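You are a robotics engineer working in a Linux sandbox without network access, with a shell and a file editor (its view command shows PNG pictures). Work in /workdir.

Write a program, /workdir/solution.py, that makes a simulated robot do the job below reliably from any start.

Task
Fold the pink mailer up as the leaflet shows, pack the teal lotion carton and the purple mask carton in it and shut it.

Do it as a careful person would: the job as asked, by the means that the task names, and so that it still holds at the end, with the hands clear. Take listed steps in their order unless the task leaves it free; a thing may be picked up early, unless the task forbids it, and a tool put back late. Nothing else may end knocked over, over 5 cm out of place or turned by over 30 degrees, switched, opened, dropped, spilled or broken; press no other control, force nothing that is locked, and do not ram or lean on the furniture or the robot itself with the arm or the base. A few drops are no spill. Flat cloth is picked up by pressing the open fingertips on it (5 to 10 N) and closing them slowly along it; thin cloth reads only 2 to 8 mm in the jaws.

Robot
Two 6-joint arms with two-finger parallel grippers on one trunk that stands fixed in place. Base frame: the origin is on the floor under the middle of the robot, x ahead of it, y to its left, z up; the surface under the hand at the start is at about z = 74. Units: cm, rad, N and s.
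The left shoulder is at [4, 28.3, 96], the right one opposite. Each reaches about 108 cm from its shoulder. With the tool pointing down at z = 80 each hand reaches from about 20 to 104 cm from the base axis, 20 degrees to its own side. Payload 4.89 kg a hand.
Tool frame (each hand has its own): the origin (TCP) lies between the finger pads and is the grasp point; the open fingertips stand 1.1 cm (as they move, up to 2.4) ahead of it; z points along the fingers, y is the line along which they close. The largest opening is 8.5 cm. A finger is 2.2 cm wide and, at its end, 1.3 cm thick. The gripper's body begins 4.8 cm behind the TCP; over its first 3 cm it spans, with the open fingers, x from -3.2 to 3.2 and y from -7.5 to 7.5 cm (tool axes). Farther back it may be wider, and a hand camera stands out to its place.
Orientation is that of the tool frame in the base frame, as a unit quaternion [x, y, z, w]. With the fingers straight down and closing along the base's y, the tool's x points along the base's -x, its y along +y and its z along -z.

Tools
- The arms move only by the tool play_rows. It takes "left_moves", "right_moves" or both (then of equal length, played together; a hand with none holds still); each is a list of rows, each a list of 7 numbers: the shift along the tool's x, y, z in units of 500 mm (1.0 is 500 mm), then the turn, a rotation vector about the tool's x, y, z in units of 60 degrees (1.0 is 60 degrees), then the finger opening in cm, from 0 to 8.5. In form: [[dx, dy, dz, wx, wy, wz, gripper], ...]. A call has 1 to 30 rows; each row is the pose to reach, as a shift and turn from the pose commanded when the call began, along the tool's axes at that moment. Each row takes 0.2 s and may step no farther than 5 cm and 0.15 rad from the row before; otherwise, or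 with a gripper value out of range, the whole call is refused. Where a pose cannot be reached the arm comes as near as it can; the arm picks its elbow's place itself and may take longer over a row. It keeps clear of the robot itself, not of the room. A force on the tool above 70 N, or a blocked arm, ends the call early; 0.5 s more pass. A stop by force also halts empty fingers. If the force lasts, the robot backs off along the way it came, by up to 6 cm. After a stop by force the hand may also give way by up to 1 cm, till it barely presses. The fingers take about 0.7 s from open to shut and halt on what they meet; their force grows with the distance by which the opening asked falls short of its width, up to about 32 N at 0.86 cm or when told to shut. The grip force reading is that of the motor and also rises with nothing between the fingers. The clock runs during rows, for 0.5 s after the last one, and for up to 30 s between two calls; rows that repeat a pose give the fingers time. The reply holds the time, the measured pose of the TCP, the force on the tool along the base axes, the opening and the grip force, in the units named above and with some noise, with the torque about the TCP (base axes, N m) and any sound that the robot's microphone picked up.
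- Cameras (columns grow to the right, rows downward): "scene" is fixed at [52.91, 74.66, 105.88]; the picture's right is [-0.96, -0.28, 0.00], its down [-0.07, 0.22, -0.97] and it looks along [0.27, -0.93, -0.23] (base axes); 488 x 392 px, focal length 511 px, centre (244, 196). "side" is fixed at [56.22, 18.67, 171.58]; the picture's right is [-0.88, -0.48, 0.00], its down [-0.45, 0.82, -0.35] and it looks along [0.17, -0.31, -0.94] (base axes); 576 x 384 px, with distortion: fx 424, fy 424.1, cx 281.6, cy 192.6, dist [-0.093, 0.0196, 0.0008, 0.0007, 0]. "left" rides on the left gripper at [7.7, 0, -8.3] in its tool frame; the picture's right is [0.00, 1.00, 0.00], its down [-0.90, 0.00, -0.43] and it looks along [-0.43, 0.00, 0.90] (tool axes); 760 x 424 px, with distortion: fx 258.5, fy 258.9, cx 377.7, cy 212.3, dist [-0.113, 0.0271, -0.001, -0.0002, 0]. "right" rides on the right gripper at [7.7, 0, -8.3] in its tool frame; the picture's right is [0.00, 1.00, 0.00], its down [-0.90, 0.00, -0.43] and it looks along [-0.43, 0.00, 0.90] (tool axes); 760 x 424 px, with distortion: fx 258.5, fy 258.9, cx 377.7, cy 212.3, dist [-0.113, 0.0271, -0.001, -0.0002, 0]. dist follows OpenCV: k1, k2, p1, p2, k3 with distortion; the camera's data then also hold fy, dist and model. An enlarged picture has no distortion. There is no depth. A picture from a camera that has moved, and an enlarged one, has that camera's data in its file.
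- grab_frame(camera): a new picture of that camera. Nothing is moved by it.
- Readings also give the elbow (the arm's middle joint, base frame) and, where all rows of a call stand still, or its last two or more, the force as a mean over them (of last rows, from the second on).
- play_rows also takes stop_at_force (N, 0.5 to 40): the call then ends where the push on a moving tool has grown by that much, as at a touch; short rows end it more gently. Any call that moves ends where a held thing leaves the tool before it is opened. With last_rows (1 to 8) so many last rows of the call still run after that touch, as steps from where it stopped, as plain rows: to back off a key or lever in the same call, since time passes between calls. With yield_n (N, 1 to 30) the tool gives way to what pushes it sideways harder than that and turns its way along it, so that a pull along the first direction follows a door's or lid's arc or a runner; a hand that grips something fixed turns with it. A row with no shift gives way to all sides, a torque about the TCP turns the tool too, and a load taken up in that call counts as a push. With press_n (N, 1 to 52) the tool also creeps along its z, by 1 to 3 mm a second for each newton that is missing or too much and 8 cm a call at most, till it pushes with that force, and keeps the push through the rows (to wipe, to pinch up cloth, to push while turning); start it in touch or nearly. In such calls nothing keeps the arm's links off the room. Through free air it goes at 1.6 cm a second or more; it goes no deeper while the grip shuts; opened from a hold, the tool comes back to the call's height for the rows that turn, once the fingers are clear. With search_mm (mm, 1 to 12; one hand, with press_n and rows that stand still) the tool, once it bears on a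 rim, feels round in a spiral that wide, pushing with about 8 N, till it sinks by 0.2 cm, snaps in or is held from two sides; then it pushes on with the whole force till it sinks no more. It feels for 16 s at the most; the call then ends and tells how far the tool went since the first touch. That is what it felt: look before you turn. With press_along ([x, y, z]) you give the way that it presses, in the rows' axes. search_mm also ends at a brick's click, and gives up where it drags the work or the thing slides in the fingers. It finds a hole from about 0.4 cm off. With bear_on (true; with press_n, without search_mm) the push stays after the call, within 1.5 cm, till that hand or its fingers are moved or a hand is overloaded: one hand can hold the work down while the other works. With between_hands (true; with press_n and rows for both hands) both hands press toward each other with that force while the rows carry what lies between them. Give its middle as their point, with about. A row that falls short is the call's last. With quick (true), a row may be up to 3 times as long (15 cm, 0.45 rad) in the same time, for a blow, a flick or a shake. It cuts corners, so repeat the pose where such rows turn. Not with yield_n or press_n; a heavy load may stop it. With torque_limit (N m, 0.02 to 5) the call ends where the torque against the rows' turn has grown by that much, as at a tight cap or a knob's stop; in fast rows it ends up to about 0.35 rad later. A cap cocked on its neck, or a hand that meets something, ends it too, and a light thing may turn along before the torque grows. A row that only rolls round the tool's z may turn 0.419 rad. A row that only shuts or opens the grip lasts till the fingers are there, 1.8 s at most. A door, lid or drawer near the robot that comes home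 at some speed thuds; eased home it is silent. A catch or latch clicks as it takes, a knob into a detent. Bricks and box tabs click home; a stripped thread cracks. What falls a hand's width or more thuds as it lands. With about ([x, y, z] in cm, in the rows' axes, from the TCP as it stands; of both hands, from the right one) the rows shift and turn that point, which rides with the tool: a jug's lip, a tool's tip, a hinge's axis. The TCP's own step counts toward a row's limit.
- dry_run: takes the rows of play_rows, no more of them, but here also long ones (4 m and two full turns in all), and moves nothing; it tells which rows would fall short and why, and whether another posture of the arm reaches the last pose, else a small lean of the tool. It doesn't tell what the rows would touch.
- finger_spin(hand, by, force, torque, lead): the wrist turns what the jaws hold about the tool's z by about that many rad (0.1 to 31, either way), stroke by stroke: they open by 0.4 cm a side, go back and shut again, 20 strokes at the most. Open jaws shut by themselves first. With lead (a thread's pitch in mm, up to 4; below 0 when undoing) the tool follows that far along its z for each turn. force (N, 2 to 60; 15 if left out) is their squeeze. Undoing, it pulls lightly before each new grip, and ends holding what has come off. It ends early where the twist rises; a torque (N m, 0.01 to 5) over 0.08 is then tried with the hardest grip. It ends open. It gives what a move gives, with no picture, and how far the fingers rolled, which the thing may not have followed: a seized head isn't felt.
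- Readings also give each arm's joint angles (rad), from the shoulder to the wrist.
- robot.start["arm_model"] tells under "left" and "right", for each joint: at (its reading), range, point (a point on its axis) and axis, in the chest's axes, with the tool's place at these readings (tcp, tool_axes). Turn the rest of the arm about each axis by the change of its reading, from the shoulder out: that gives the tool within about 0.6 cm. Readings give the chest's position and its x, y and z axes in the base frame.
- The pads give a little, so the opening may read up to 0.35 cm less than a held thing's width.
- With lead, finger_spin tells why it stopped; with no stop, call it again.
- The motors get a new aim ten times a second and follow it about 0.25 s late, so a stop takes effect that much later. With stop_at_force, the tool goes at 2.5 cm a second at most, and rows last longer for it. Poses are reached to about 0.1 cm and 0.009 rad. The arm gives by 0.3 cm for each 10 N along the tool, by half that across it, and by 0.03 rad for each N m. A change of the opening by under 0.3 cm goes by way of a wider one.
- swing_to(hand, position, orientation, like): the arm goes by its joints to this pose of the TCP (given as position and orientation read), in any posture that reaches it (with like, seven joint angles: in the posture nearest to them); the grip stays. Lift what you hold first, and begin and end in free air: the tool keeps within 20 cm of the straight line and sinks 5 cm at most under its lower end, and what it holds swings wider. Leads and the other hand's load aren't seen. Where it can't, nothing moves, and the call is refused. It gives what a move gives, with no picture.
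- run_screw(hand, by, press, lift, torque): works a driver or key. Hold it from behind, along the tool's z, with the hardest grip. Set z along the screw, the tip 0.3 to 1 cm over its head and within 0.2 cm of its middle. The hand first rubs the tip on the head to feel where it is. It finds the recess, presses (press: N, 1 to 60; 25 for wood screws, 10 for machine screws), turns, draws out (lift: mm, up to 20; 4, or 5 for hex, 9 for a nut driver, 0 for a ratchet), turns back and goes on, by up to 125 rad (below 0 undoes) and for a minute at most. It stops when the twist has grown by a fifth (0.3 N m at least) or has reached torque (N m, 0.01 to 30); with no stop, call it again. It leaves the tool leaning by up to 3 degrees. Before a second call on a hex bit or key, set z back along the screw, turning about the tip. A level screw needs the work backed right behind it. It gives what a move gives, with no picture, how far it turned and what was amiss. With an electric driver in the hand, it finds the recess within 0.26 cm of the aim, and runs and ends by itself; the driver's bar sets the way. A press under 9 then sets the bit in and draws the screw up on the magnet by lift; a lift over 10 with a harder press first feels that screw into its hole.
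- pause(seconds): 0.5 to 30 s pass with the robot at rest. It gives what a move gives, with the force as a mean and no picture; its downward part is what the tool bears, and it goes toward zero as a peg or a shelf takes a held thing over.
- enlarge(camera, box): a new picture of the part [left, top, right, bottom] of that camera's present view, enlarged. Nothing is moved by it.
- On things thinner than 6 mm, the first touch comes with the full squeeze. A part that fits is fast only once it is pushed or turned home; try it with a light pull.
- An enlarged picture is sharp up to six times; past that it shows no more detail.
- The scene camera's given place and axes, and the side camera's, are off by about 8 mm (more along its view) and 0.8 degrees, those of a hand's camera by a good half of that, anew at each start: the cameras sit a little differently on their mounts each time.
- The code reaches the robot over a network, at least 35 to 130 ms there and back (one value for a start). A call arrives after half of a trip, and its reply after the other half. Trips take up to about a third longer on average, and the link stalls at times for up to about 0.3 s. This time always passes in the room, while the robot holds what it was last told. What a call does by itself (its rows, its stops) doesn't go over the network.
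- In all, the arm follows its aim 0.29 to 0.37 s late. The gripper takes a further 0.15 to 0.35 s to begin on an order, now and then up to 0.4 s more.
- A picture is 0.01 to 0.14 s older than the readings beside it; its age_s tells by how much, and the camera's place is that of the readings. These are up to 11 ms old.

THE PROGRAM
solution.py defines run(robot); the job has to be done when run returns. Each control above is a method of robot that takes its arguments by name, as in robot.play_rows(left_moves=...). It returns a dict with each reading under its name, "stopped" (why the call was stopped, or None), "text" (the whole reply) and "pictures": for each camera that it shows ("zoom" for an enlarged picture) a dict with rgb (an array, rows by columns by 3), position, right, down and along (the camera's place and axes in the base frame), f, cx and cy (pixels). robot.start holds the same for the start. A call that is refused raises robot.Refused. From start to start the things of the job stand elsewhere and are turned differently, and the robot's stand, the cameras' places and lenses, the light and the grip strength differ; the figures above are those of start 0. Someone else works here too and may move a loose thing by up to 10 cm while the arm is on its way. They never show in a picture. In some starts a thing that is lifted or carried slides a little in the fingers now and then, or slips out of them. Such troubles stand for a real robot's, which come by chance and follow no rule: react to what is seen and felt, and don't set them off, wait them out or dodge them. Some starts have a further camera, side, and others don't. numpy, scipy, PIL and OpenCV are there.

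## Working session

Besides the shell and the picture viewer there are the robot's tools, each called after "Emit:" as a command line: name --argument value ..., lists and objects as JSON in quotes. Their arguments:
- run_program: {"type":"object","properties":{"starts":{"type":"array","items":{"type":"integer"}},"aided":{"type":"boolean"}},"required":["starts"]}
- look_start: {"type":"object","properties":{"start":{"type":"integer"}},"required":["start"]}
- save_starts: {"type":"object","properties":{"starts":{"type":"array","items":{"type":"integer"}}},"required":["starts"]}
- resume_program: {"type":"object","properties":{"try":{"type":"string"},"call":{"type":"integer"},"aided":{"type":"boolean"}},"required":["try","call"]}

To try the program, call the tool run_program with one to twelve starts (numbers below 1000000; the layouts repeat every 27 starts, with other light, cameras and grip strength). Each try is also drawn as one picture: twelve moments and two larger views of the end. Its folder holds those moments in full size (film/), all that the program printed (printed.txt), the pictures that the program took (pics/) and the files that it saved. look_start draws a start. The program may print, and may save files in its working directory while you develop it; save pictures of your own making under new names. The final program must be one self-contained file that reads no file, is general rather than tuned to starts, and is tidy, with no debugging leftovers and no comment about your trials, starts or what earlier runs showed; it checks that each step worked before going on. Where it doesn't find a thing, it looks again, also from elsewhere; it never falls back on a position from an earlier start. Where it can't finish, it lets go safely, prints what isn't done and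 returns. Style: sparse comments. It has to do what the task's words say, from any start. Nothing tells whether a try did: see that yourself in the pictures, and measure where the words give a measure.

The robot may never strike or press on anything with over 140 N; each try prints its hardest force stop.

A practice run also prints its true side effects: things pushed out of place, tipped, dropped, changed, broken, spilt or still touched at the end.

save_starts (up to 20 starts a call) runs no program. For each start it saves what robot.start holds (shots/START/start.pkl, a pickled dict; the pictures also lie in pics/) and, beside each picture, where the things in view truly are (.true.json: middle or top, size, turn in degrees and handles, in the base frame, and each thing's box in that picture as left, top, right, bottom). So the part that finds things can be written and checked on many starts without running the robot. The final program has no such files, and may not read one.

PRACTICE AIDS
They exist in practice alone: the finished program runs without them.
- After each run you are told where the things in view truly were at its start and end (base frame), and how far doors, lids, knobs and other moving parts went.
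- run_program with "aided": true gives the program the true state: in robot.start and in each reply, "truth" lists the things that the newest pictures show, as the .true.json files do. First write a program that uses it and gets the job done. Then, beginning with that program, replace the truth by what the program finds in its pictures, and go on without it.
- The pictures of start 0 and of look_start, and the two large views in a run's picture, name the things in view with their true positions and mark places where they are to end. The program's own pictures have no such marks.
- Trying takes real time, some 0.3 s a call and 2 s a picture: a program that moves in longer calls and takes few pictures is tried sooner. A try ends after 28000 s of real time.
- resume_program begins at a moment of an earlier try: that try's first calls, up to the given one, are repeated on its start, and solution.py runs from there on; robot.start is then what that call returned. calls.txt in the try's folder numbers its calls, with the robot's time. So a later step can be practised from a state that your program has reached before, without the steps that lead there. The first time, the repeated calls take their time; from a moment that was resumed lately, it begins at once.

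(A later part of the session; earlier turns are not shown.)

```bash
cd /workdir && sed -n 700,1000p dev/job.py
```

```text
        else:
            self.confirm()
        arms.both(*([shifted(w[0], 2.5 * UP)] for w in ways), step=2.5)
        if arms.move({h: [shifted(w[0], .6 * UP)] for h, w in zip(HANDS, ways)}, step=1, stop_at_force=5):
            raise Trouble('something lies on the blank')
        stopped = arms.move({h: [shifted(w[0], -.75 * UP)] for h, w in zip(HANDS, ways)}, step=.4, settle=1)
        self.seen = arms.last['time']
        if not (stopped or arms.move({h: [shifted(p, -.75 * UP) for p in w[1:]] for h, w in zip(HANDS, ways)}, step=1.5 if caught else .8, settle=1)):
            self.mailer.update(state_of(way[-1]))
        arms.run({h: [shifted(arms.aim[h], rise * UP) for rise in (.75, 1.5, 2.8, 11)] for h in HANDS})

    def bring_to_edge(self):
        def in_place():
            blank = self.locate()
            off = blank.origin - self.reversed.origin
            self.see_leaflet(self.views)
            for carton in self.cartons:
                self.see_carton(carton, self.views, 12)
            return abs(wrap(blank.yaw - self.reversed.yaw)) < 6 and abs(off[0]) < 1.5 and abs(off[1]) < 2.5

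        def stroke():
            if self.catch(.6):
                self.free_blank()
            self.clear_way()
            self.slide(self.reversed)

        self.free_blank()
        if not in_place():
            self.persist('slide the blank to the edge', stroke, in_place, 8)

    def carry(self):
        """Carry the mailer by its upright tuck flap to where its front wall overhangs the table."""
        arms, box, goal = self.arms, place_of(self.mailer), self.spot
        side = -1 if box.origin[1] > 0 else 1
        hand, turn = HAND[side], wrap(goal.yaw - box.yaw)
        if abs(turn) > 150 and turn * side > 0:
            turn -= 360 * side
        rolls = [wrap(box.yaw + k) for k in (0, 180)]
        R = rz(min(rolls, key=lambda r: max(abs(r), abs(r + turn)) - .3 * side * r)) @ DOWN
        flap = MAILER.point(self.mailer, 'flap', 0, 26.5)
        arms.go(hand, shifted(arms.aim[hand], 6 * UP), tip(flap + 6 * UP, R, OPEN), tip(flap + 1 * UP, R, OPEN))
        arms.ease(hand, tip(flap - 3.2 * UP, R, OPEN))
        self.pinch(hand)
        held = box.local(arms.aim[hand][0]) * [1, 0, 1] + [0, 5.45, 0]
        way = [(Place(goal.origin, box.yaw + turn * t).at(*held) + 1.2 * UP, rz(turn * t) @ R, SHUT) for t in np.linspace(0, 1, 2 + int(abs(turn) / 16))]
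        arms.go(hand, shifted(arms.aim[hand], 1.2 * UP), *way, shifted(way[-1], -1.2 * UP), step=1.6, turn=.1, settle=1, carrying=True)
        self.mailer.update(state_of(goal))
        arms.grip(hand, OPEN)
        arms.shift(hand, 7 * UP)

    def put_in_place(self, depth=3.5, angle=9):
        def in_place():
            off = place_of(self.mailer).origin - self.spot.origin
            return abs(off[0]) < depth and abs(off[1]) < 3.5 and abs(wrap(self.mailer['yaw'] - self.spot.yaw)) < angle

        if not in_place() and max(abs(self.mailer.get(part, 0)) for part in ('lid', 'flap')) < 15:
            self.persist('carry the mailer into place', self.carry, lambda: self.locate() and in_place(), 4)
        return place_of(self.mailer)

    # Holding

    def pinch(self, hand):
        if not .1 < self.arms.grip(hand, SHUT) < .7:
            raise Trouble('the card is not between the fingers')

    def hold_front(self, side, slack=3., height=2.8, opening=4.5):
        """The hand opposite the working side pinches the front wall and presses the box down."""
        box = self.put_in_place()
        arms, frame, hand = self.arms, box.on(side), HAND[-side]
        pose = (*tip(frame.at(-2.7, -5.15, height), frame.tool(180, 30, -90), 4.5)[:2], opening)
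        pose = swung(pose, box.at(0, -5.15, .12), box.dir(1, 0, 0), slack)
        lean = frame.dir(0, -6.1 * cos(min(self.mailer['front'] + slack, 90)), 0)
        arms.go(hand, shifted(backed(pose, 10), frame.dir(0, -1, 0)), shifted(backed(pose, 5), lean), step=2.5)
        arms.ease(hand, shifted(backed(pose, 2), lean), pose)
        self.pinch(hand)
        arms.bear(hand, 14)
        return self.confirm(HAND[side]).on(side)

    def hold_top(self, side):
        """Two fingertips press on a side wall's outer edge, clear of the lid."""
        arms, frame, hand = self.arms, self.put_in_place().on(side), HAND[side]
        pose = tip(frame.at(9.45, -1.2, 6.2), frame.tool(0, 18, 90), 5)
        arms.go(hand, shifted(pose, frame.dir(4, 0, 8)), shifted(pose, .8 * UP), step=2.5, settle=1)
        arms.bear(hand, 20)
        return self.confirm(HAND[-side]).on(-side)

    def lift_off(self, hand):
        pose = self.arms.aim[hand]
        self.arms.go(hand, shifted(pose, .8 * UP), shifted(pose, 2 * UP), shifted(backed(pose, 6), 8 * UP))

    def let_go(self, hand, opening=4.5, back=9):
        self.arms.grip(hand, opening)
        self.arms.go(hand, backed(self.arms.aim[hand], back), step=2.5)

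    # Folding

    def fold_wall(self, wall):
        """Lift the near wall where it overhangs the table and crease it well past upright."""
        arms, side = self.arms, -1 if self.mailer['y'] > 0 else 1
        pusher, holder = HAND[side], HAND[-side]
        length, x, low, overlap, turn = (21.45, -4.5, 56, 2.4, 180) if wall == 'back' else (6.05, -6.3, 35, 1.8, 0)
        frame = Place(place_of(self.mailer).origin, self.mailer['yaw'] - turn, side)
        hold = against(frame.at(-13.4, 2.3, CARD), UP, frame.tool(180, 56, 90))
        arms.go(holder, shifted(hold, 10 * UP), shifted(hold, 1 * UP), settle=1)
        arms.bear(holder, 22)
        frame = Place(self.confirm(pusher).origin, self.mailer['yaw'] - turn, side)

        def push(angle, radius):
            normal = frame.dir(0, -sin(angle), -cos(angle))
            point = frame.at(x, -5.15 - radius * cos(angle), .12 + radius * sin(angle)) + normal * .12
            return against(point, normal, frame.tool(-90, np.interp(angle, [35, 80, 95, 150], [35, low, low, 35])))

        far = length - overlap + .9
        under = shifted(push(0, far), -(1.45 * overlap + 1.2) * UP)
        before = shifted(under, frame.dir(0, -3.5, 0))
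        arms.go(pusher, shifted(before, 14 * UP), before, settle=1)
        arms.ease(pusher, under, short=1.2)
        arms.go(pusher, *[push(a, far) for a in (0, 15, 30, 45, 60, 75, 85)], *[push(a, 4.4) for a in range(90, 140, 8)], step=1.4)
        arms.go(pusher, push(165, 4.4), step=.4)
        arms.wait(10)
        arms.go(pusher, *[push(a, 4.4) for a in np.linspace(165, 70, 6)], backed(push(70, 4.4), 6), step=1.2)
        self.lift_off(holder)

    def raise_wall(self, wall):
        def fold():
            if wall == 'front':
                self.put_in_place(.7, 4)
            elif not self.mailer.get(wall):
                self.bring_to_edge()
            self.fold_wall(wall)

        def upright():
            ears = {f'{h} {wall} ear': -12 for h in HANDS}
            self.locate(*[{wall: a, **ears} for a in (88, 70, 45)], {wall: 0, **dict.fromkeys(ears, 0)})
            return self.mailer[wall] > 80

        self.persist(f'fold the {wall} wall up', fold, upright)

    def fold_ears(self, frame):
        arms, hand = self.arms, HAND[frame.side]

        def push(end, angle):
            toward, lean, roll, radius, z = (-20, 12, 0, 3.2, 2.4) if end < 0 else (
                np.interp(angle, [45, 75, 110, 145], v) for v in
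                ([0, -25, -55, -75], [48, 37, 26, 24], [90, 62, 25, 0], [3.9, 3.7, 3.2, 3.2], [1.9, 2.2, 2.4, 2.4]))
            normal = frame.dir(sin(angle), end * cos(angle), 0)
            point = frame.at(8.49 + radius * cos(angle), end * (5.3 - radius * sin(angle)), z) + normal * .12
            return against(point, normal, frame.tool(toward, lean, roll))

        start = shifted(push(1, -30), frame.dir(0, 2, 0))
        outside = shifted(start, frame.dir(6, 0, 1))
        arms.go(hand, shifted(outside, frame.dir(4, -6, 6)), outside, start, step=2.5)
        arms.go(hand, *[push(1, a) for a in np.linspace(-30, 158, 13)], step=.8)
        arms.wait(5)
        arms.go(hand, *[push(1, a) for a in (140, 120, 100, 80)], step=.45)
        arms.shift(hand, frame.dir(2.3, 0, 0))
        start = shifted(push(-1, -30), frame.dir(0, -2, 0))
        arms.go(hand, shifted(arms.aim[hand], frame.dir(0, -2, 7)), shifted(start, 7 * UP), start, step=2.5)
        arms.go(hand, *[push(-1, a) for a in np.linspace(-30, 158, 13)], step=.8)
        arms.wait(5)
        arms.go(hand, *[push(-1, a) for a in (140, 120, 100, 80)], step=.45)
        arms.go(hand, shifted(arms.aim[hand], frame.dir(1.5, 0, 0)), shifted(arms.aim[hand], frame.dir(3.5, 0, 7)), step=2)

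    def turn_ears_in(self, side):
        def fold():
            self.fold_ears(self.hold_front(side))
            self.let_go(HAND[-side])

        def folded():
            self.locate(*[on_side(side, {'front ear': a, 'back ear': b}) for a in (85, 20) for b in (85, 20)])
            return min(self.mailer[f'{HAND[side]} {wall} ear'] for wall in ('front', 'back')) > 60

        self.persist(f'fold the {HAND[side]} ears in', fold, folded)

    def right_back_wall(self, frame):
        """Push the lid from behind until the back wall stands upright."""
        arms, hand = self.arms, HAND[frame.side]

        def push(angle):
            normal = frame.dir(0, sin(angle), -cos(angle))
            return against(frame.at(10.8, 5.15 + 11 * cos(angle), 11 * sin(angle)) + normal * .12, normal, frame.tool(0, 50, 90))

        outside = frame.dir(5, 0, 2)
        arms.go(hand, shifted(push(58), outside), push(58), *[push(a) for a in (70, 80, 90, 96)], step=2.5, settle=1)
        arms.go(hand, push(80), shifted(push(80), outside), step=2.5)

    def nudge_ears(self, frame):
        """An ear that has sprung out would jam the rising wall."""
        arms, hand = self.arms, HAND[frame.side]
        for y, z in ((-1.8, 7), (1.8, 0)):
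            outside, inside = (against(frame.at(x, y, 2), frame.dir(1, 0, 0), frame.tool(-50, 28)) for x in (11, 7.9))
            arms.go(hand, shifted(outside, frame.dir(z / 3, 0, z)), outside, step=2.5)
            arms.go(hand, inside, step=.8, settle=2)
            arms.go(hand, shifted(inside, frame.dir(1.6, 0, 0)), step=.3)
        arms.go(hand, outside, shifted(outside, frame.dir(4, -2, 4)))

    def roll_side(self, frame):
        """Raise the side wall, roll its inner wall over and press the tab into its slot."""
        arms, hand, holder = self.arms, HAND[frame.side], HAND[-frame.side]

        def lead(x, z, lean, grip):
            """Pose with the tip of the finger nearer the box at (x, z)."""
            R = rotv(np.cross(UP, frame.dir(1, 0, 0)) * np.radians(lean)) @ frame.tool(-90, 10)
            return tip(frame.at(x, -.6, z) + frame.dir(cos(lean), 0, -sin(lean)) * (grip / 2 + .375), R, grip)

        def raising(angle):
            lean, grip = np.interp(angle, [20, 90], [45, 28]), np.interp(angle, [45, 90], [0, 5.5])
            return lead(8.82 + 10.2 * cos(angle) + .5 * sin(angle), 10.2 * sin(angle) - .3 * cos(angle) - .3, lean, grip)

        def tucking(angle):
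            lean, first = np.interp(angle, [0, 90, 135, 170], [28, 22, 12, 0]), min(angle, 90)
            gap = .12 + .375 * abs(cos(angle + lean))
            x = 8.82 - .68 * sin(first) - 4.1 * sin(angle) + gap * cos(angle)
            z = 6.22 + .68 * cos(first) + 4.1 * cos(angle) + gap * sin(angle)
            return lead(x, z + np.interp(angle, [150, 180], [-.3, .5]), lean, 5.5 if angle < 70 else min(5.5, (9.05 - x) / cos(lean) - .375))

        def lift():
            """Tilt the box so that a finger gets under the flat wall, and stand the wall up."""
            level = (*arms.pose(holder), SHUT)
            pivot = frame.at(-8.9 if self.mailer.get(holder + ' outer') else -21.5, 0, 0)
            tilt = np.degrees(5.6 / np.linalg.norm(frame.at(21.6, 0, 0) - pivot))
            half, full = (swung(level, pivot, np.cross(frame.dir(1, 0, 0), UP), a) for a in (tilt / 2, tilt))
            under = lead(19.4, 2.1, 45, SHUT)
            outside = shifted(under, frame.dir(5.5, 0, 0))
            arms.go(hand, shifted(outside, 8 * UP), outside)
            arms.go(holder, half, full, step=.6, settle=1)
            arms.go(hand, under, step=1.5)
            arms.go(holder, half, level, step=.6)
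            arms.bear(holder, 16)
            arms.go(hand, *[raising(a) for a in range(20, 91, 10)], step=1.2)

        outer, parts = self.mailer.get(hand + ' outer', 0), ((15, 30, 45), (60, 75, 90), (105, 120, 135))
        if outer > 25 and self.mailer[hand + ' top'] > 20:
            astride, parts = lead(4.5 + 6.1 * cos(outer), 4.5 + 6.1 * sin(outer), 45, 8), ((75, 90), parts[-1])
            arms.go(hand, shifted(astride, frame.dir(5, 0, 5)), astride, step=2)
        else:
            lift()
        for part in parts:
            arms.go(hand, *[tucking(a) for a in part], step=.5, settle=2)
        _log(_fault(self, hand))
        for rise in (0, .7, 1.4):
            for part in ((145, 155), (165, 172), (180,)):
                arms.go(hand, *[shifted(tucking(a), rise * UP) for a in part], step=.5, settle=2)
            if arms.grip(hand, .4) < 1.4:
                break
            arms.go(hand, *[shifted(tucking(a), (rise + .7) * UP) for a in (165, 150, 135)], step=.5, settle=2)
        else:
            raise Trouble('the inner wall has not rolled in')
        arms.shift(hand, -1.5 * UP, step=.3, settle=2)
        arms.grip(hand, 3)
        arms.shift(hand, 6.5 * UP, step=2)

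    def press_home(self, frame):
        arms, hand = self.arms, HAND[frame.side]
        pose = tip(frame.at(8.45, -.6, 6.4), frame.tool(-90, 10))
        arms.go(hand, shifted(pose, 2 * UP), settle=3)
        arms.go(hand, shifted(pose, -.85 * UP), step=.4, settle=3)
        arms.go(hand, shifted(pose, 1 * UP), shifted(pose, 7 * UP), step=1.5)

    def lock_side(self, side):
        def roll():
            frame = self.hold_front(side)
            if self.mailer.get(HAND[side] + ' outer', 0) < 25:
                if not self.mailer.get(HAND[-side] + ' outer'):
                    self.right_back_wall(frame)
                self.nudge_ears(frame)
            self.roll_side(frame)
            self.let_go(HAND[-side])
            self.press_home(frame)

        def locked():
            others = [(0, 0, 0), (40, 0, 0), (15, 70, 0), (52, 52, 45), (75, 50, 50)]
            self.locate(on_side(side, ROLLED), *[on_side(side, dict(zip(ROLLED, angles))) for angles in others])
            return self.mailer[HAND[side] + ' inner'] == ROLLED['inner'] and self.mailer[HAND[side] + ' outer'] > 85

        self.persist(f'lock the {HAND[side]} side wall', roll, locked)

    def fold_wing(self, frame):
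        arms, hand = self.arms, HAND[frame.side]

        def push(angle, radius=4.3):
            normal = frame.dir(sin(angle), cos(angle), 0)
            point = frame.at(7.7 + radius * cos(angle), np.interp(angle, [100, 170], [4.8, 5.6]) - radius * sin(angle), 11.6) + normal * .12
            toward, lean, roll = (np.interp(angle, [0, 20, 60, 100, 150], v) for v in
                                  ([0, 0, -25, -60, -85], [50, 46, 34, 26, 28], [90, 90, 60, 25, 0]))
            return against(point, normal, frame.tool(toward, lean, roll))

        start = shifted(push(0), frame.dir(0, 2.6, 0))
        outside = shifted(start, frame.dir(5, 0, 2))
        arms.go(hand, shifted(outside, frame.dir(3, -4, 4)), outside, start, step=2.5)
        for part in np.linspace(0, 180, 18).reshape(6, 3):
            arms.go(hand, *[push(a) for a in part], step=.8)
        arms.wait(4)
        out = shifted(push(85), frame.dir(2, 0, 0))
        arms.go(hand, *[push(a) for a in (160, 140, 120, 100, 85)], out, shifted(out, frame.dir(4, -3, 5)), step=1.2)

    def turn_wing_in(self, side):
        name = HAND[side] + ' wing'

        def fold():
            self.fold_wing(self.hold_front(side, -1.5, 3.9, 2.8))
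```

```bash
cd /workdir && grep -n -E '^#(2[0-9]|3[0-3]) |^#(16[0-9]|17[0-9]|18[0-9]) ' runs/068_start48/log.txt | cut -c1-230 | head -50; ls runs/068_start48 runs/068_start48/film | head -50
```

```text
20:#20 t39 park:836 r[ 80.3 -39.9  76.6] lF[ 0. -0.  0.]g0.01 rF[0. 0. 0.]g5.47 | [81.0, -14.5, 74.2] -37 t1  teal[74.8, 21.8, 74.9]128t0 purp[80.2, -39.9, 74.9]0t0  
21:#21 t41 park:837 r[ 80.2 -40.   90.8] lF[-1. -1. -0.]g0.01 rF[ 0. -0. -0.]g5.45 | [81.1, -14.6, 74.2] -36 t1 B=-1 ri=1 teal[74.8, 21.8, 74.9]128t0 purp[80.2, -39.9, 74.9]0t0  
22:#22 t45 stand_by:733 l[57.3 25.9 98.2] r[ 57.2 -26.   98.2] lF[0. 0. 0.]g0.01 rF[-0.  0.  0.]g0.02 | [81.2, -15.0, 74.2] -36 t1    
28:#25 t49 slide:1251 l[87.3  3.6 88.1] r[ 80.5 -26.1  87.8] lF[ 1. -0.  0.]g0.01 rF[ 1.  0. -0.]g0.02 | [81.4, -15.4, 74.2] -35 t1 ri=1   
31:#28 t51 slide:1258 l[88.   3.1 79.6] r[ 81.  -26.3  79.5] lF[ 1. -1.  0.]g0.01 rF[ 0.  1. -1.]g0.02 | [81.4, -15.5, 74.2] -35 t1 ri=1   
32:#29 t53 slide:1259 l[88.   3.1 77.6] r[ 81.  -26.3  77.6] lF[-0.  0.  0.]g0.01 rF[ 1.  1. -0.]g0.02 | [81.5, -15.7, 74.2] -35 t1 ri=1   
33:#30 t55 slide:1261 l[87.9  3.2 76.8] r[ 81.1 -26.5  76.8] lF[-2.  2. 10.]g0.01 rF[0. 1. 7.]g0.02 | [81.6, -15.8, 74.2] -34 t1 B=-2 L=1 rfe=1 lw=1   
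34:#31 t56 slide:1263 l[85.2  3.4 77. ] r[ 78.5 -26.5  77.2] lF[-0.  0.  2.]g0.01 rF[-0. -1.  3.]g1.24 | [80.4, -15.8, 74.2] -34 t1 B=-1 rfe=1 ri=1 lw=1   STOP stopped in row 6 (right hand): the force on the tool passed its limit 
35:#32 t58 slide:1265 l[85.2  3.5 87.8] r[ 78.4 -26.5  87.8] lF[ 0.  0. -1.]g0.01 rF[-1. -1.  1.]g0.00 | [80.5, -15.9, 74.2] -34 t1 ri=1   
36:#33 t62 stand_by:733 l[57.2 26.  97.9] r[ 57.4 -26.1  97.9] lF[-1.  1. -0.]g0.01 rF[-1.  0. -0.]g0.00 | [80.6, -16.2, 74.2] -33 t1 B=-1   
187:#160 t250 slide:1263 l[75.4 -2.5 77.1] r[ 75.  -36.7  77. ] lF[0. 0. 0.]g0.01 rF[-4. -3.  9.]g0.00 | [73.9, -26.6, 74.2] -11 t1 rfe=1 lfe=1   STOP stopped in row 8 (right hand): the force on the tool passed its limit at 70 N (
188:#161 t252 slide:1265 l[75.5 -2.6 88. ] r[ 75.  -36.7  87.8] lF[1. 0. 0.]g0.01 rF[ 0. -1. -0.]g0.00 | [74.1, -26.4, 74.2] -11 t1 rfe=1   
189:#162 t255 stand_by:733 l[57.4 26.  97.9] r[ 57.4 -25.9  98.1] lF[-1.  0. -0.]g0.01 rF[-0.  0.  0.]g0.00 | [74.1, -26.0, 74.2] -12 t1    
194:#165 t260 take_wall:1005 l[ 53.8 -24.   85. ] lF[ 1. -0.  0.]g8.52 rF[-0. -0. -0.]g0.00 | [74.1, -25.8, 74.2] -12 t1    
197:#168 t262 take_wall:1012 l[ 53.9 -24.1  76.2] lF[ 0. -1.  1.]g8.52 rF[ 0. -0. -2.]g0.00 | [74.1, -25.7, 74.2] -12 t1    
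198:#169 t265 take_wall:1013 l[ 55.7 -24.6  78. ] lF[ 2. -0.  3.]g0.31 rF[-0.  0.  0.]g0.00 | [74.5, -26.0, 74.2] -11 t0 rfe=1 lt=13 li=36   
199:#170 t266 take_wall:1014 l[ 55.6 -24.6  78. ] lF[0. 0. 3.]g0.31 rF[-0. -0. -0.]g0.00 | [74.4, -26.0, 74.2] -11 t0 lt=12 li=37   
200:#171 t268 take_wall:1016 l[ 57.2 -24.8  79. ] lF[-0.  0.  2.]g0.30 rF[-0. -0. -1.]g0.00 | [74.3, -25.9, 74.2] -11 t1 lt=14 li=59    left hand out of reach, approached as far as the arm can
202:#172 t270 retreat:750 r[ 56.4 -28.8 104.4] lF[0. 0. 2.]g0.31 rF[0. 0. 0.]g0.00 | [74.3, -25.9, 74.2] -11 t1 lt=13 li=59   
203:#173 t272 retreat:748 l[ 57.2 -24.8  79. ] lF[-1. -0.  0.]g2.53 rF[-0.  0.  0.]g0.00 | [74.9, -26.1, 74.5] -11 t2 B=-1 rfe=2 ro=2 lo=6 lt=7 li=39   
204:#174 t275 retreat:750 l[ 55.3 -24.3 100. ] lF[-3.  2. -2.]g2.49 rF[ 3. -3.  1.]g0.00 | [74.9, -26.1, 74.2] -11 t1 rfe=1 lt=2 li=28   
205:#175 t279 stand_by:733 l[57.8 25.9 98.2] r[ 57.4 -26.   98. ] lF[-0.  0.  0.]g0.00 rF[-0.  0.  0.]g0.00 | [74.8, -26.0, 74.2] -11 t1 rfe=1 lt=2 li=27   
209:#178 t281 stand_by:733 l[57.4 26.  98.1] r[ 57.4 -26.   98.2] lF[ 0.  0. -0.]g0.00 rF[-0. -0. -0.]g0.00 | [74.8, -26.0, 74.2] -11 t1 rfe=1 lt=2 li=27   
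213:#181 t286 push_leaflet:1181 l[87.1 -4.6 80.4] r[ 96.  -28.7  80.6] lF[-0. -0.  0.]g0.00 rF[-1.  0.  1.]g0.00 | [74.8, -26.0, 74.2] -10 t1 rfe=1   
214:#182 t294 push_leaflet:1182 l[103.9   2.7  80.1] r[ 98.2 -22.6  80.3] lF[ 0. -0.  1.]g0.00 rF[-0.  0.  0.]g0.00 | [84.2, -16.8, 74.2] -27 t1 B=-1 ri=2   
215:#183 t296 push_leaflet:1184 l[96.4  0.1 88.2] r[ 90.6 -25.2  88.2] lF[ 0. -0.  0.]g0.00 rF[ 0. -0. -0.]g0.00 | [84.2, -16.8, 74.2] -27 t1 ri=1   
216:#184 t300 stand_by:733 l[57.3 26.  98.2] r[ 57.4 -25.8  98.1] lF[-1.  1.  0.]g0.00 rF[-1. -0.  0.]g0.00 | [84.3, -16.9, 74.2] -26 t1 lt=2 li=26   
220:#187 t302 stand_by:733 l[57.4 25.9 98.2] r[ 57.4 -26.   98.2] lF[-0. -0. -0.]g0.00 rF[-0. -0.  0.]g0.00 | [84.3, -17.0, 74.2] -26 t1 lt=2 li=26   
runs/068_start48:
calls.txt
film
film.png
job0.pkl
job1.pkl
job2.pkl
job3.pkl
job4.pkl
job5.pkl
log.txt
pics
printed.txt
solution.py

runs/068_start48/film:
00_0s.png
01_38s.png
02_90s.png
03_131s.png
04_187s.png
05_260s.png
06_387s.png
07_545s.png
08_677s.png
09_797s.png
10_985s.png
11_1152s.png
```

```bash
cd /workdir && ls -d runs/*_start21 runs/*_start48 runs/*_start75 2>/dev/null; for r in $(ls -d runs/*_start21 runs/*_start48 2>/dev/null); do echo $r $(grep -c 'passed its limit' $r/log.txt) $(tail -1 $r/printed.txt | cut -c1-150); done; grep -n -E '^#(31|41|52) ' runs/068_start48/log.txt | cut -c200-600; sed -n 1000,1100p dev/job.py
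```

```text
runs/044_start21
runs/061_start21
runs/068_start48
runs/044_start21 5 freed
runs/061_start21 2 The mailer is folded, packed and shut.
runs/068_start48 12 call limit
e on the tool passed its limit at 70 N (the reading
the tool passed its limit at 70 N (the reading
 force on the tool passed its limit at 70 N (the reading
            self.fold_wing(self.hold_front(side, -1.5, 3.9, 2.8))
            self.let_go(HAND[-side], 2.5)

        self.persist(f'fold the {name} in', fold, lambda: self.locate(*[{name: a} for a in (96, 60, 25, 0)]) and self.mailer[name] > 84)

    def lid_angle(self):
        return self.mailer['back'] + self.mailer.get('lid', 0) - 90

    def fold_flap(self, frame):
        arms, hand = self.arms, HAND[frame.side]

        def hold(lid, lean, grip=SHUT):
            y, z = flap_crease(lid) + 2.2 * vec(-sin(lean), cos(lean))
            return (*tip(frame.at(1.5, y, z), frame.tool(-90, lean, 90), 7)[:2], grip)

        lid = max(self.lid_angle(), 0)
        lean = np.clip(lid + self.mailer.get('flap', 0), 0, 75)
        pinch = hold(lid, lean, 7)
        arms.go(hand, shifted(backed(pinch, 8), frame.dir(8, -4, 0)), backed(pinch, 6), step=2.5)
        arms.ease(hand, pinch)
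        self.pinch(hand)
        way = [hold(lid + (-13 - lid) * t, lean + (81 - lean) * t) for t in np.linspace(0, 1, 13)]
        arms.go(hand, *way, step=1.5, turn=.1)
        arms.wait(8)
        arms.go(hand, hold(-8, 45), turn=.1)
        self.let_go(hand, 5)

    def shut_lid(self, frame):
        arms, hand = self.arms, HAND[frame.side]

        def jaws(lid, flap=None, lean=0.):
            """One fingertip on the lid behind the flap's crease, the other on the flap or wide open."""
            crease, below, grip = flap_crease(lid), np.interp(lid, [0, 40], [1.3, 2.4]), OPEN
            back = crease + below * vec(sin(lid), -cos(lid)) + .12 * vec(cos(lid), sin(lid))
            if flap is not None:
                a = lid + flap
                span = back - crease - vec(.12 * cos(a) - 3.4 * sin(a), .12 * sin(a) + 3.4 * cos(a))
                lean, grip = np.degrees(np.arctan2(span[1], span[0])), np.linalg.norm(span)
            y, z = back - grip / 2 * vec(cos(lean), sin(lean))
            return tip(frame.at(0, y, z - np.interp(lid, [20, 50], [0, .45])), frame.tool(-90, lean, 90), grip)

        first = min(self.lid_angle() - 8, 45)
        above = shifted(jaws(first, lean=12), 7.5 * UP)
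        arms.go(hand, shifted(above, frame.dir(8, -7, 2)), shifted(above, frame.dir(0, -4, 1)), above, step=2.5)
        arms.ease(hand, jaws(first))
        arms.go(hand, *[jaws(first + (50 - first) * t, lean=-14 * t ** .5) for t in np.linspace(0, 1, 7)], step=.8)
        for part in ((40, 52, 64, 75), (90, 100, 110)):
            arms.go(hand, *[jaws(50, a) for a in part], step=.5, turn=.07, settle=1)
        arms.go(hand, jaws(55, 110), jaws(60, 110), jaws(65, 108), step=.5, turn=.07, settle=1)
        arms.go(hand, jaws(66, lean=20), *[jaws(a, lean=10) for a in (72, 80, 86, 91)], step=.5, turn=.07)
        arms.wait(10)
        arms.go(hand, shifted(arms.aim[hand], 2 * UP), step=1)
        arms.shift(hand, 12 * UP)

    def right_front_wall(self, frame):
        """The tuck flap spreads the front wall on its way in; push it back against the flap."""
        arms, hand = self.arms, HAND[frame.side]
        outside, home = (against(frame.at(0, y, 4.2), frame.dir(0, -1, 0), frame.tool(-90, 30)) for y in (-8.5, -5.1))
        arms.go(hand, shifted(outside, 7 * UP), outside, step=2.5)
        arms.touch(hand, home, newtons=12, step=.5)
        arms.wait(2)
        arms.go(hand, outside, shifted(outside, 9 * UP), step=1.5)

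    def close(self):
        def shut():
            side = -1 if self.mailer['y'] > 0 else 1
            frame = self.hold_top(-side)
            if self.mailer.get('flap', 0) < 30:
                self.fold_flap(frame)
                self.glance(side, *LIDS[1:])
            if self.mailer['flap'] < 30:
                raise Trouble('the tuck flap is not folded')
            self.shut_lid(frame)
            self.glance(side, *LIDS)
            if self.mailer['lid'] > 75:
                self.right_front_wall(frame)
            self.lift_off(HAND[-side])

        self.persist('shut the lid', shut, lambda: self.locate(*LIDS) and self.mailer['lid'] > 75)

    def steps(self):
        yield 'find the things', self.survey
        for wall in ('back', 'front'):
            yield f'fold the {wall} wall up', lambda: self.raise_wall(wall)
        for side in (1, -1):
            yield f'fold the {HAND[side]} ears in', lambda: self.turn_ears_in(side)
        for side in (-1, 1):
            yield f'lock the {HAND[side]} side wall', lambda: self.lock_side(side)
        for carton in (TEAL, PURPLE):
            yield f'pack the {carton.name}', lambda: self.pack(carton)
        for side in (1, -1):
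            yield f'fold the {HAND[side]} wing in', lambda: self.turn_wing_in(side)
        yield 'shut the lid', self.close


def run(robot):
    job = Job(robot)
    steps = job.steps()
    for what, step in steps:
        try:
            step()
```

View /workdir/runs/068_start48/film.png

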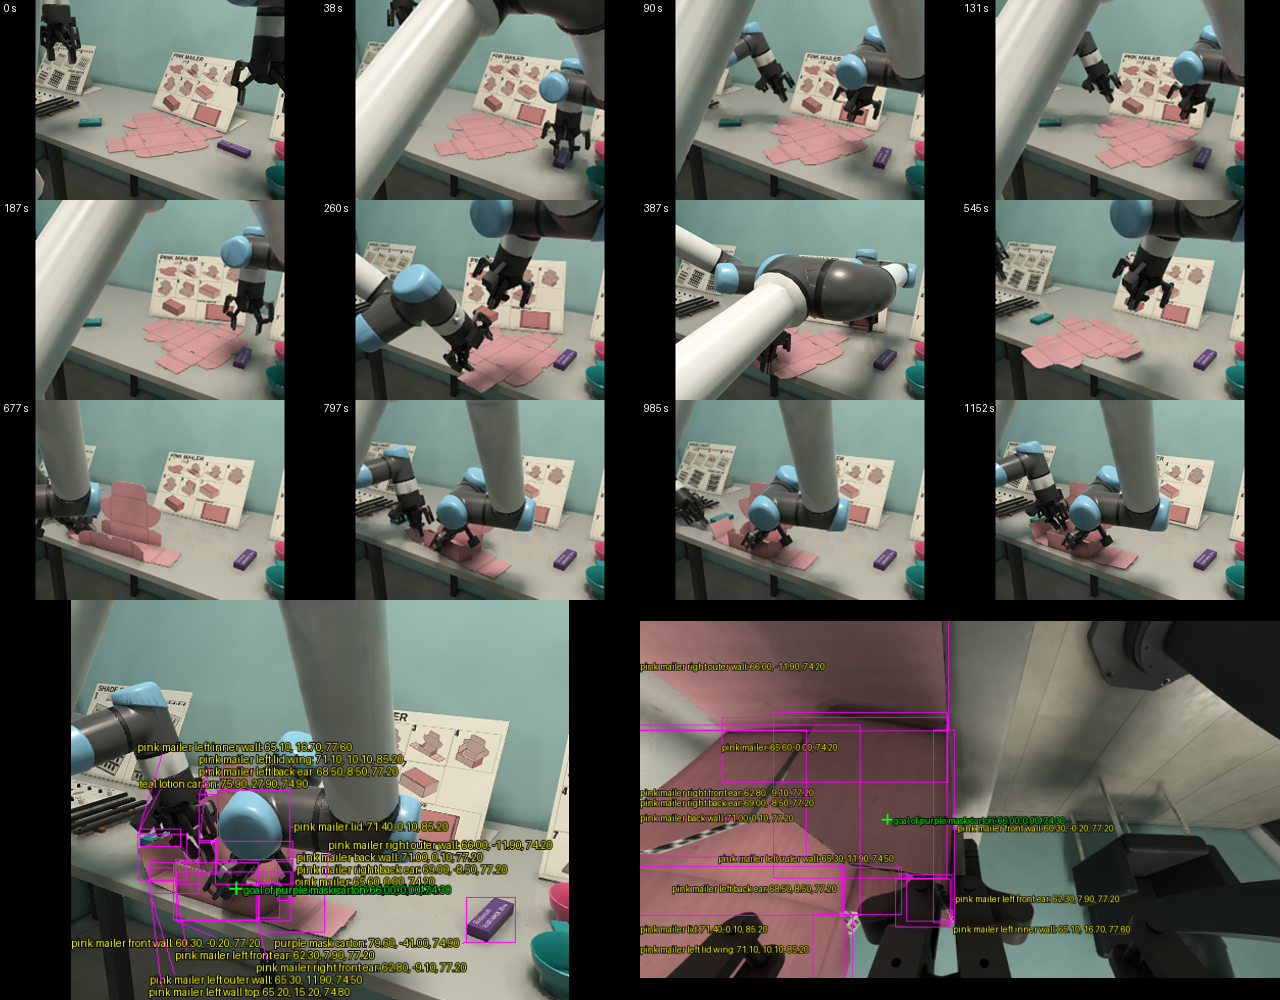

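```bash
cd /workdir && cat runs/068_start48/printed.txt | cut -c1-200; grep -n 'STEP' runs/068_start48/log.txt | cut -c1-200; awk '/STEP 5/{f=1} f' runs/068_start48/log.txt | grep -v '^ *$' | cut -c1-260 | awk 'NR<=75' | sed -e 's/teal.*t0 //' 
```

```text
free the blank from the leaflet: the blank does not slide
free the blank from the leaflet: a move was stopped: out of reach
call limit
```

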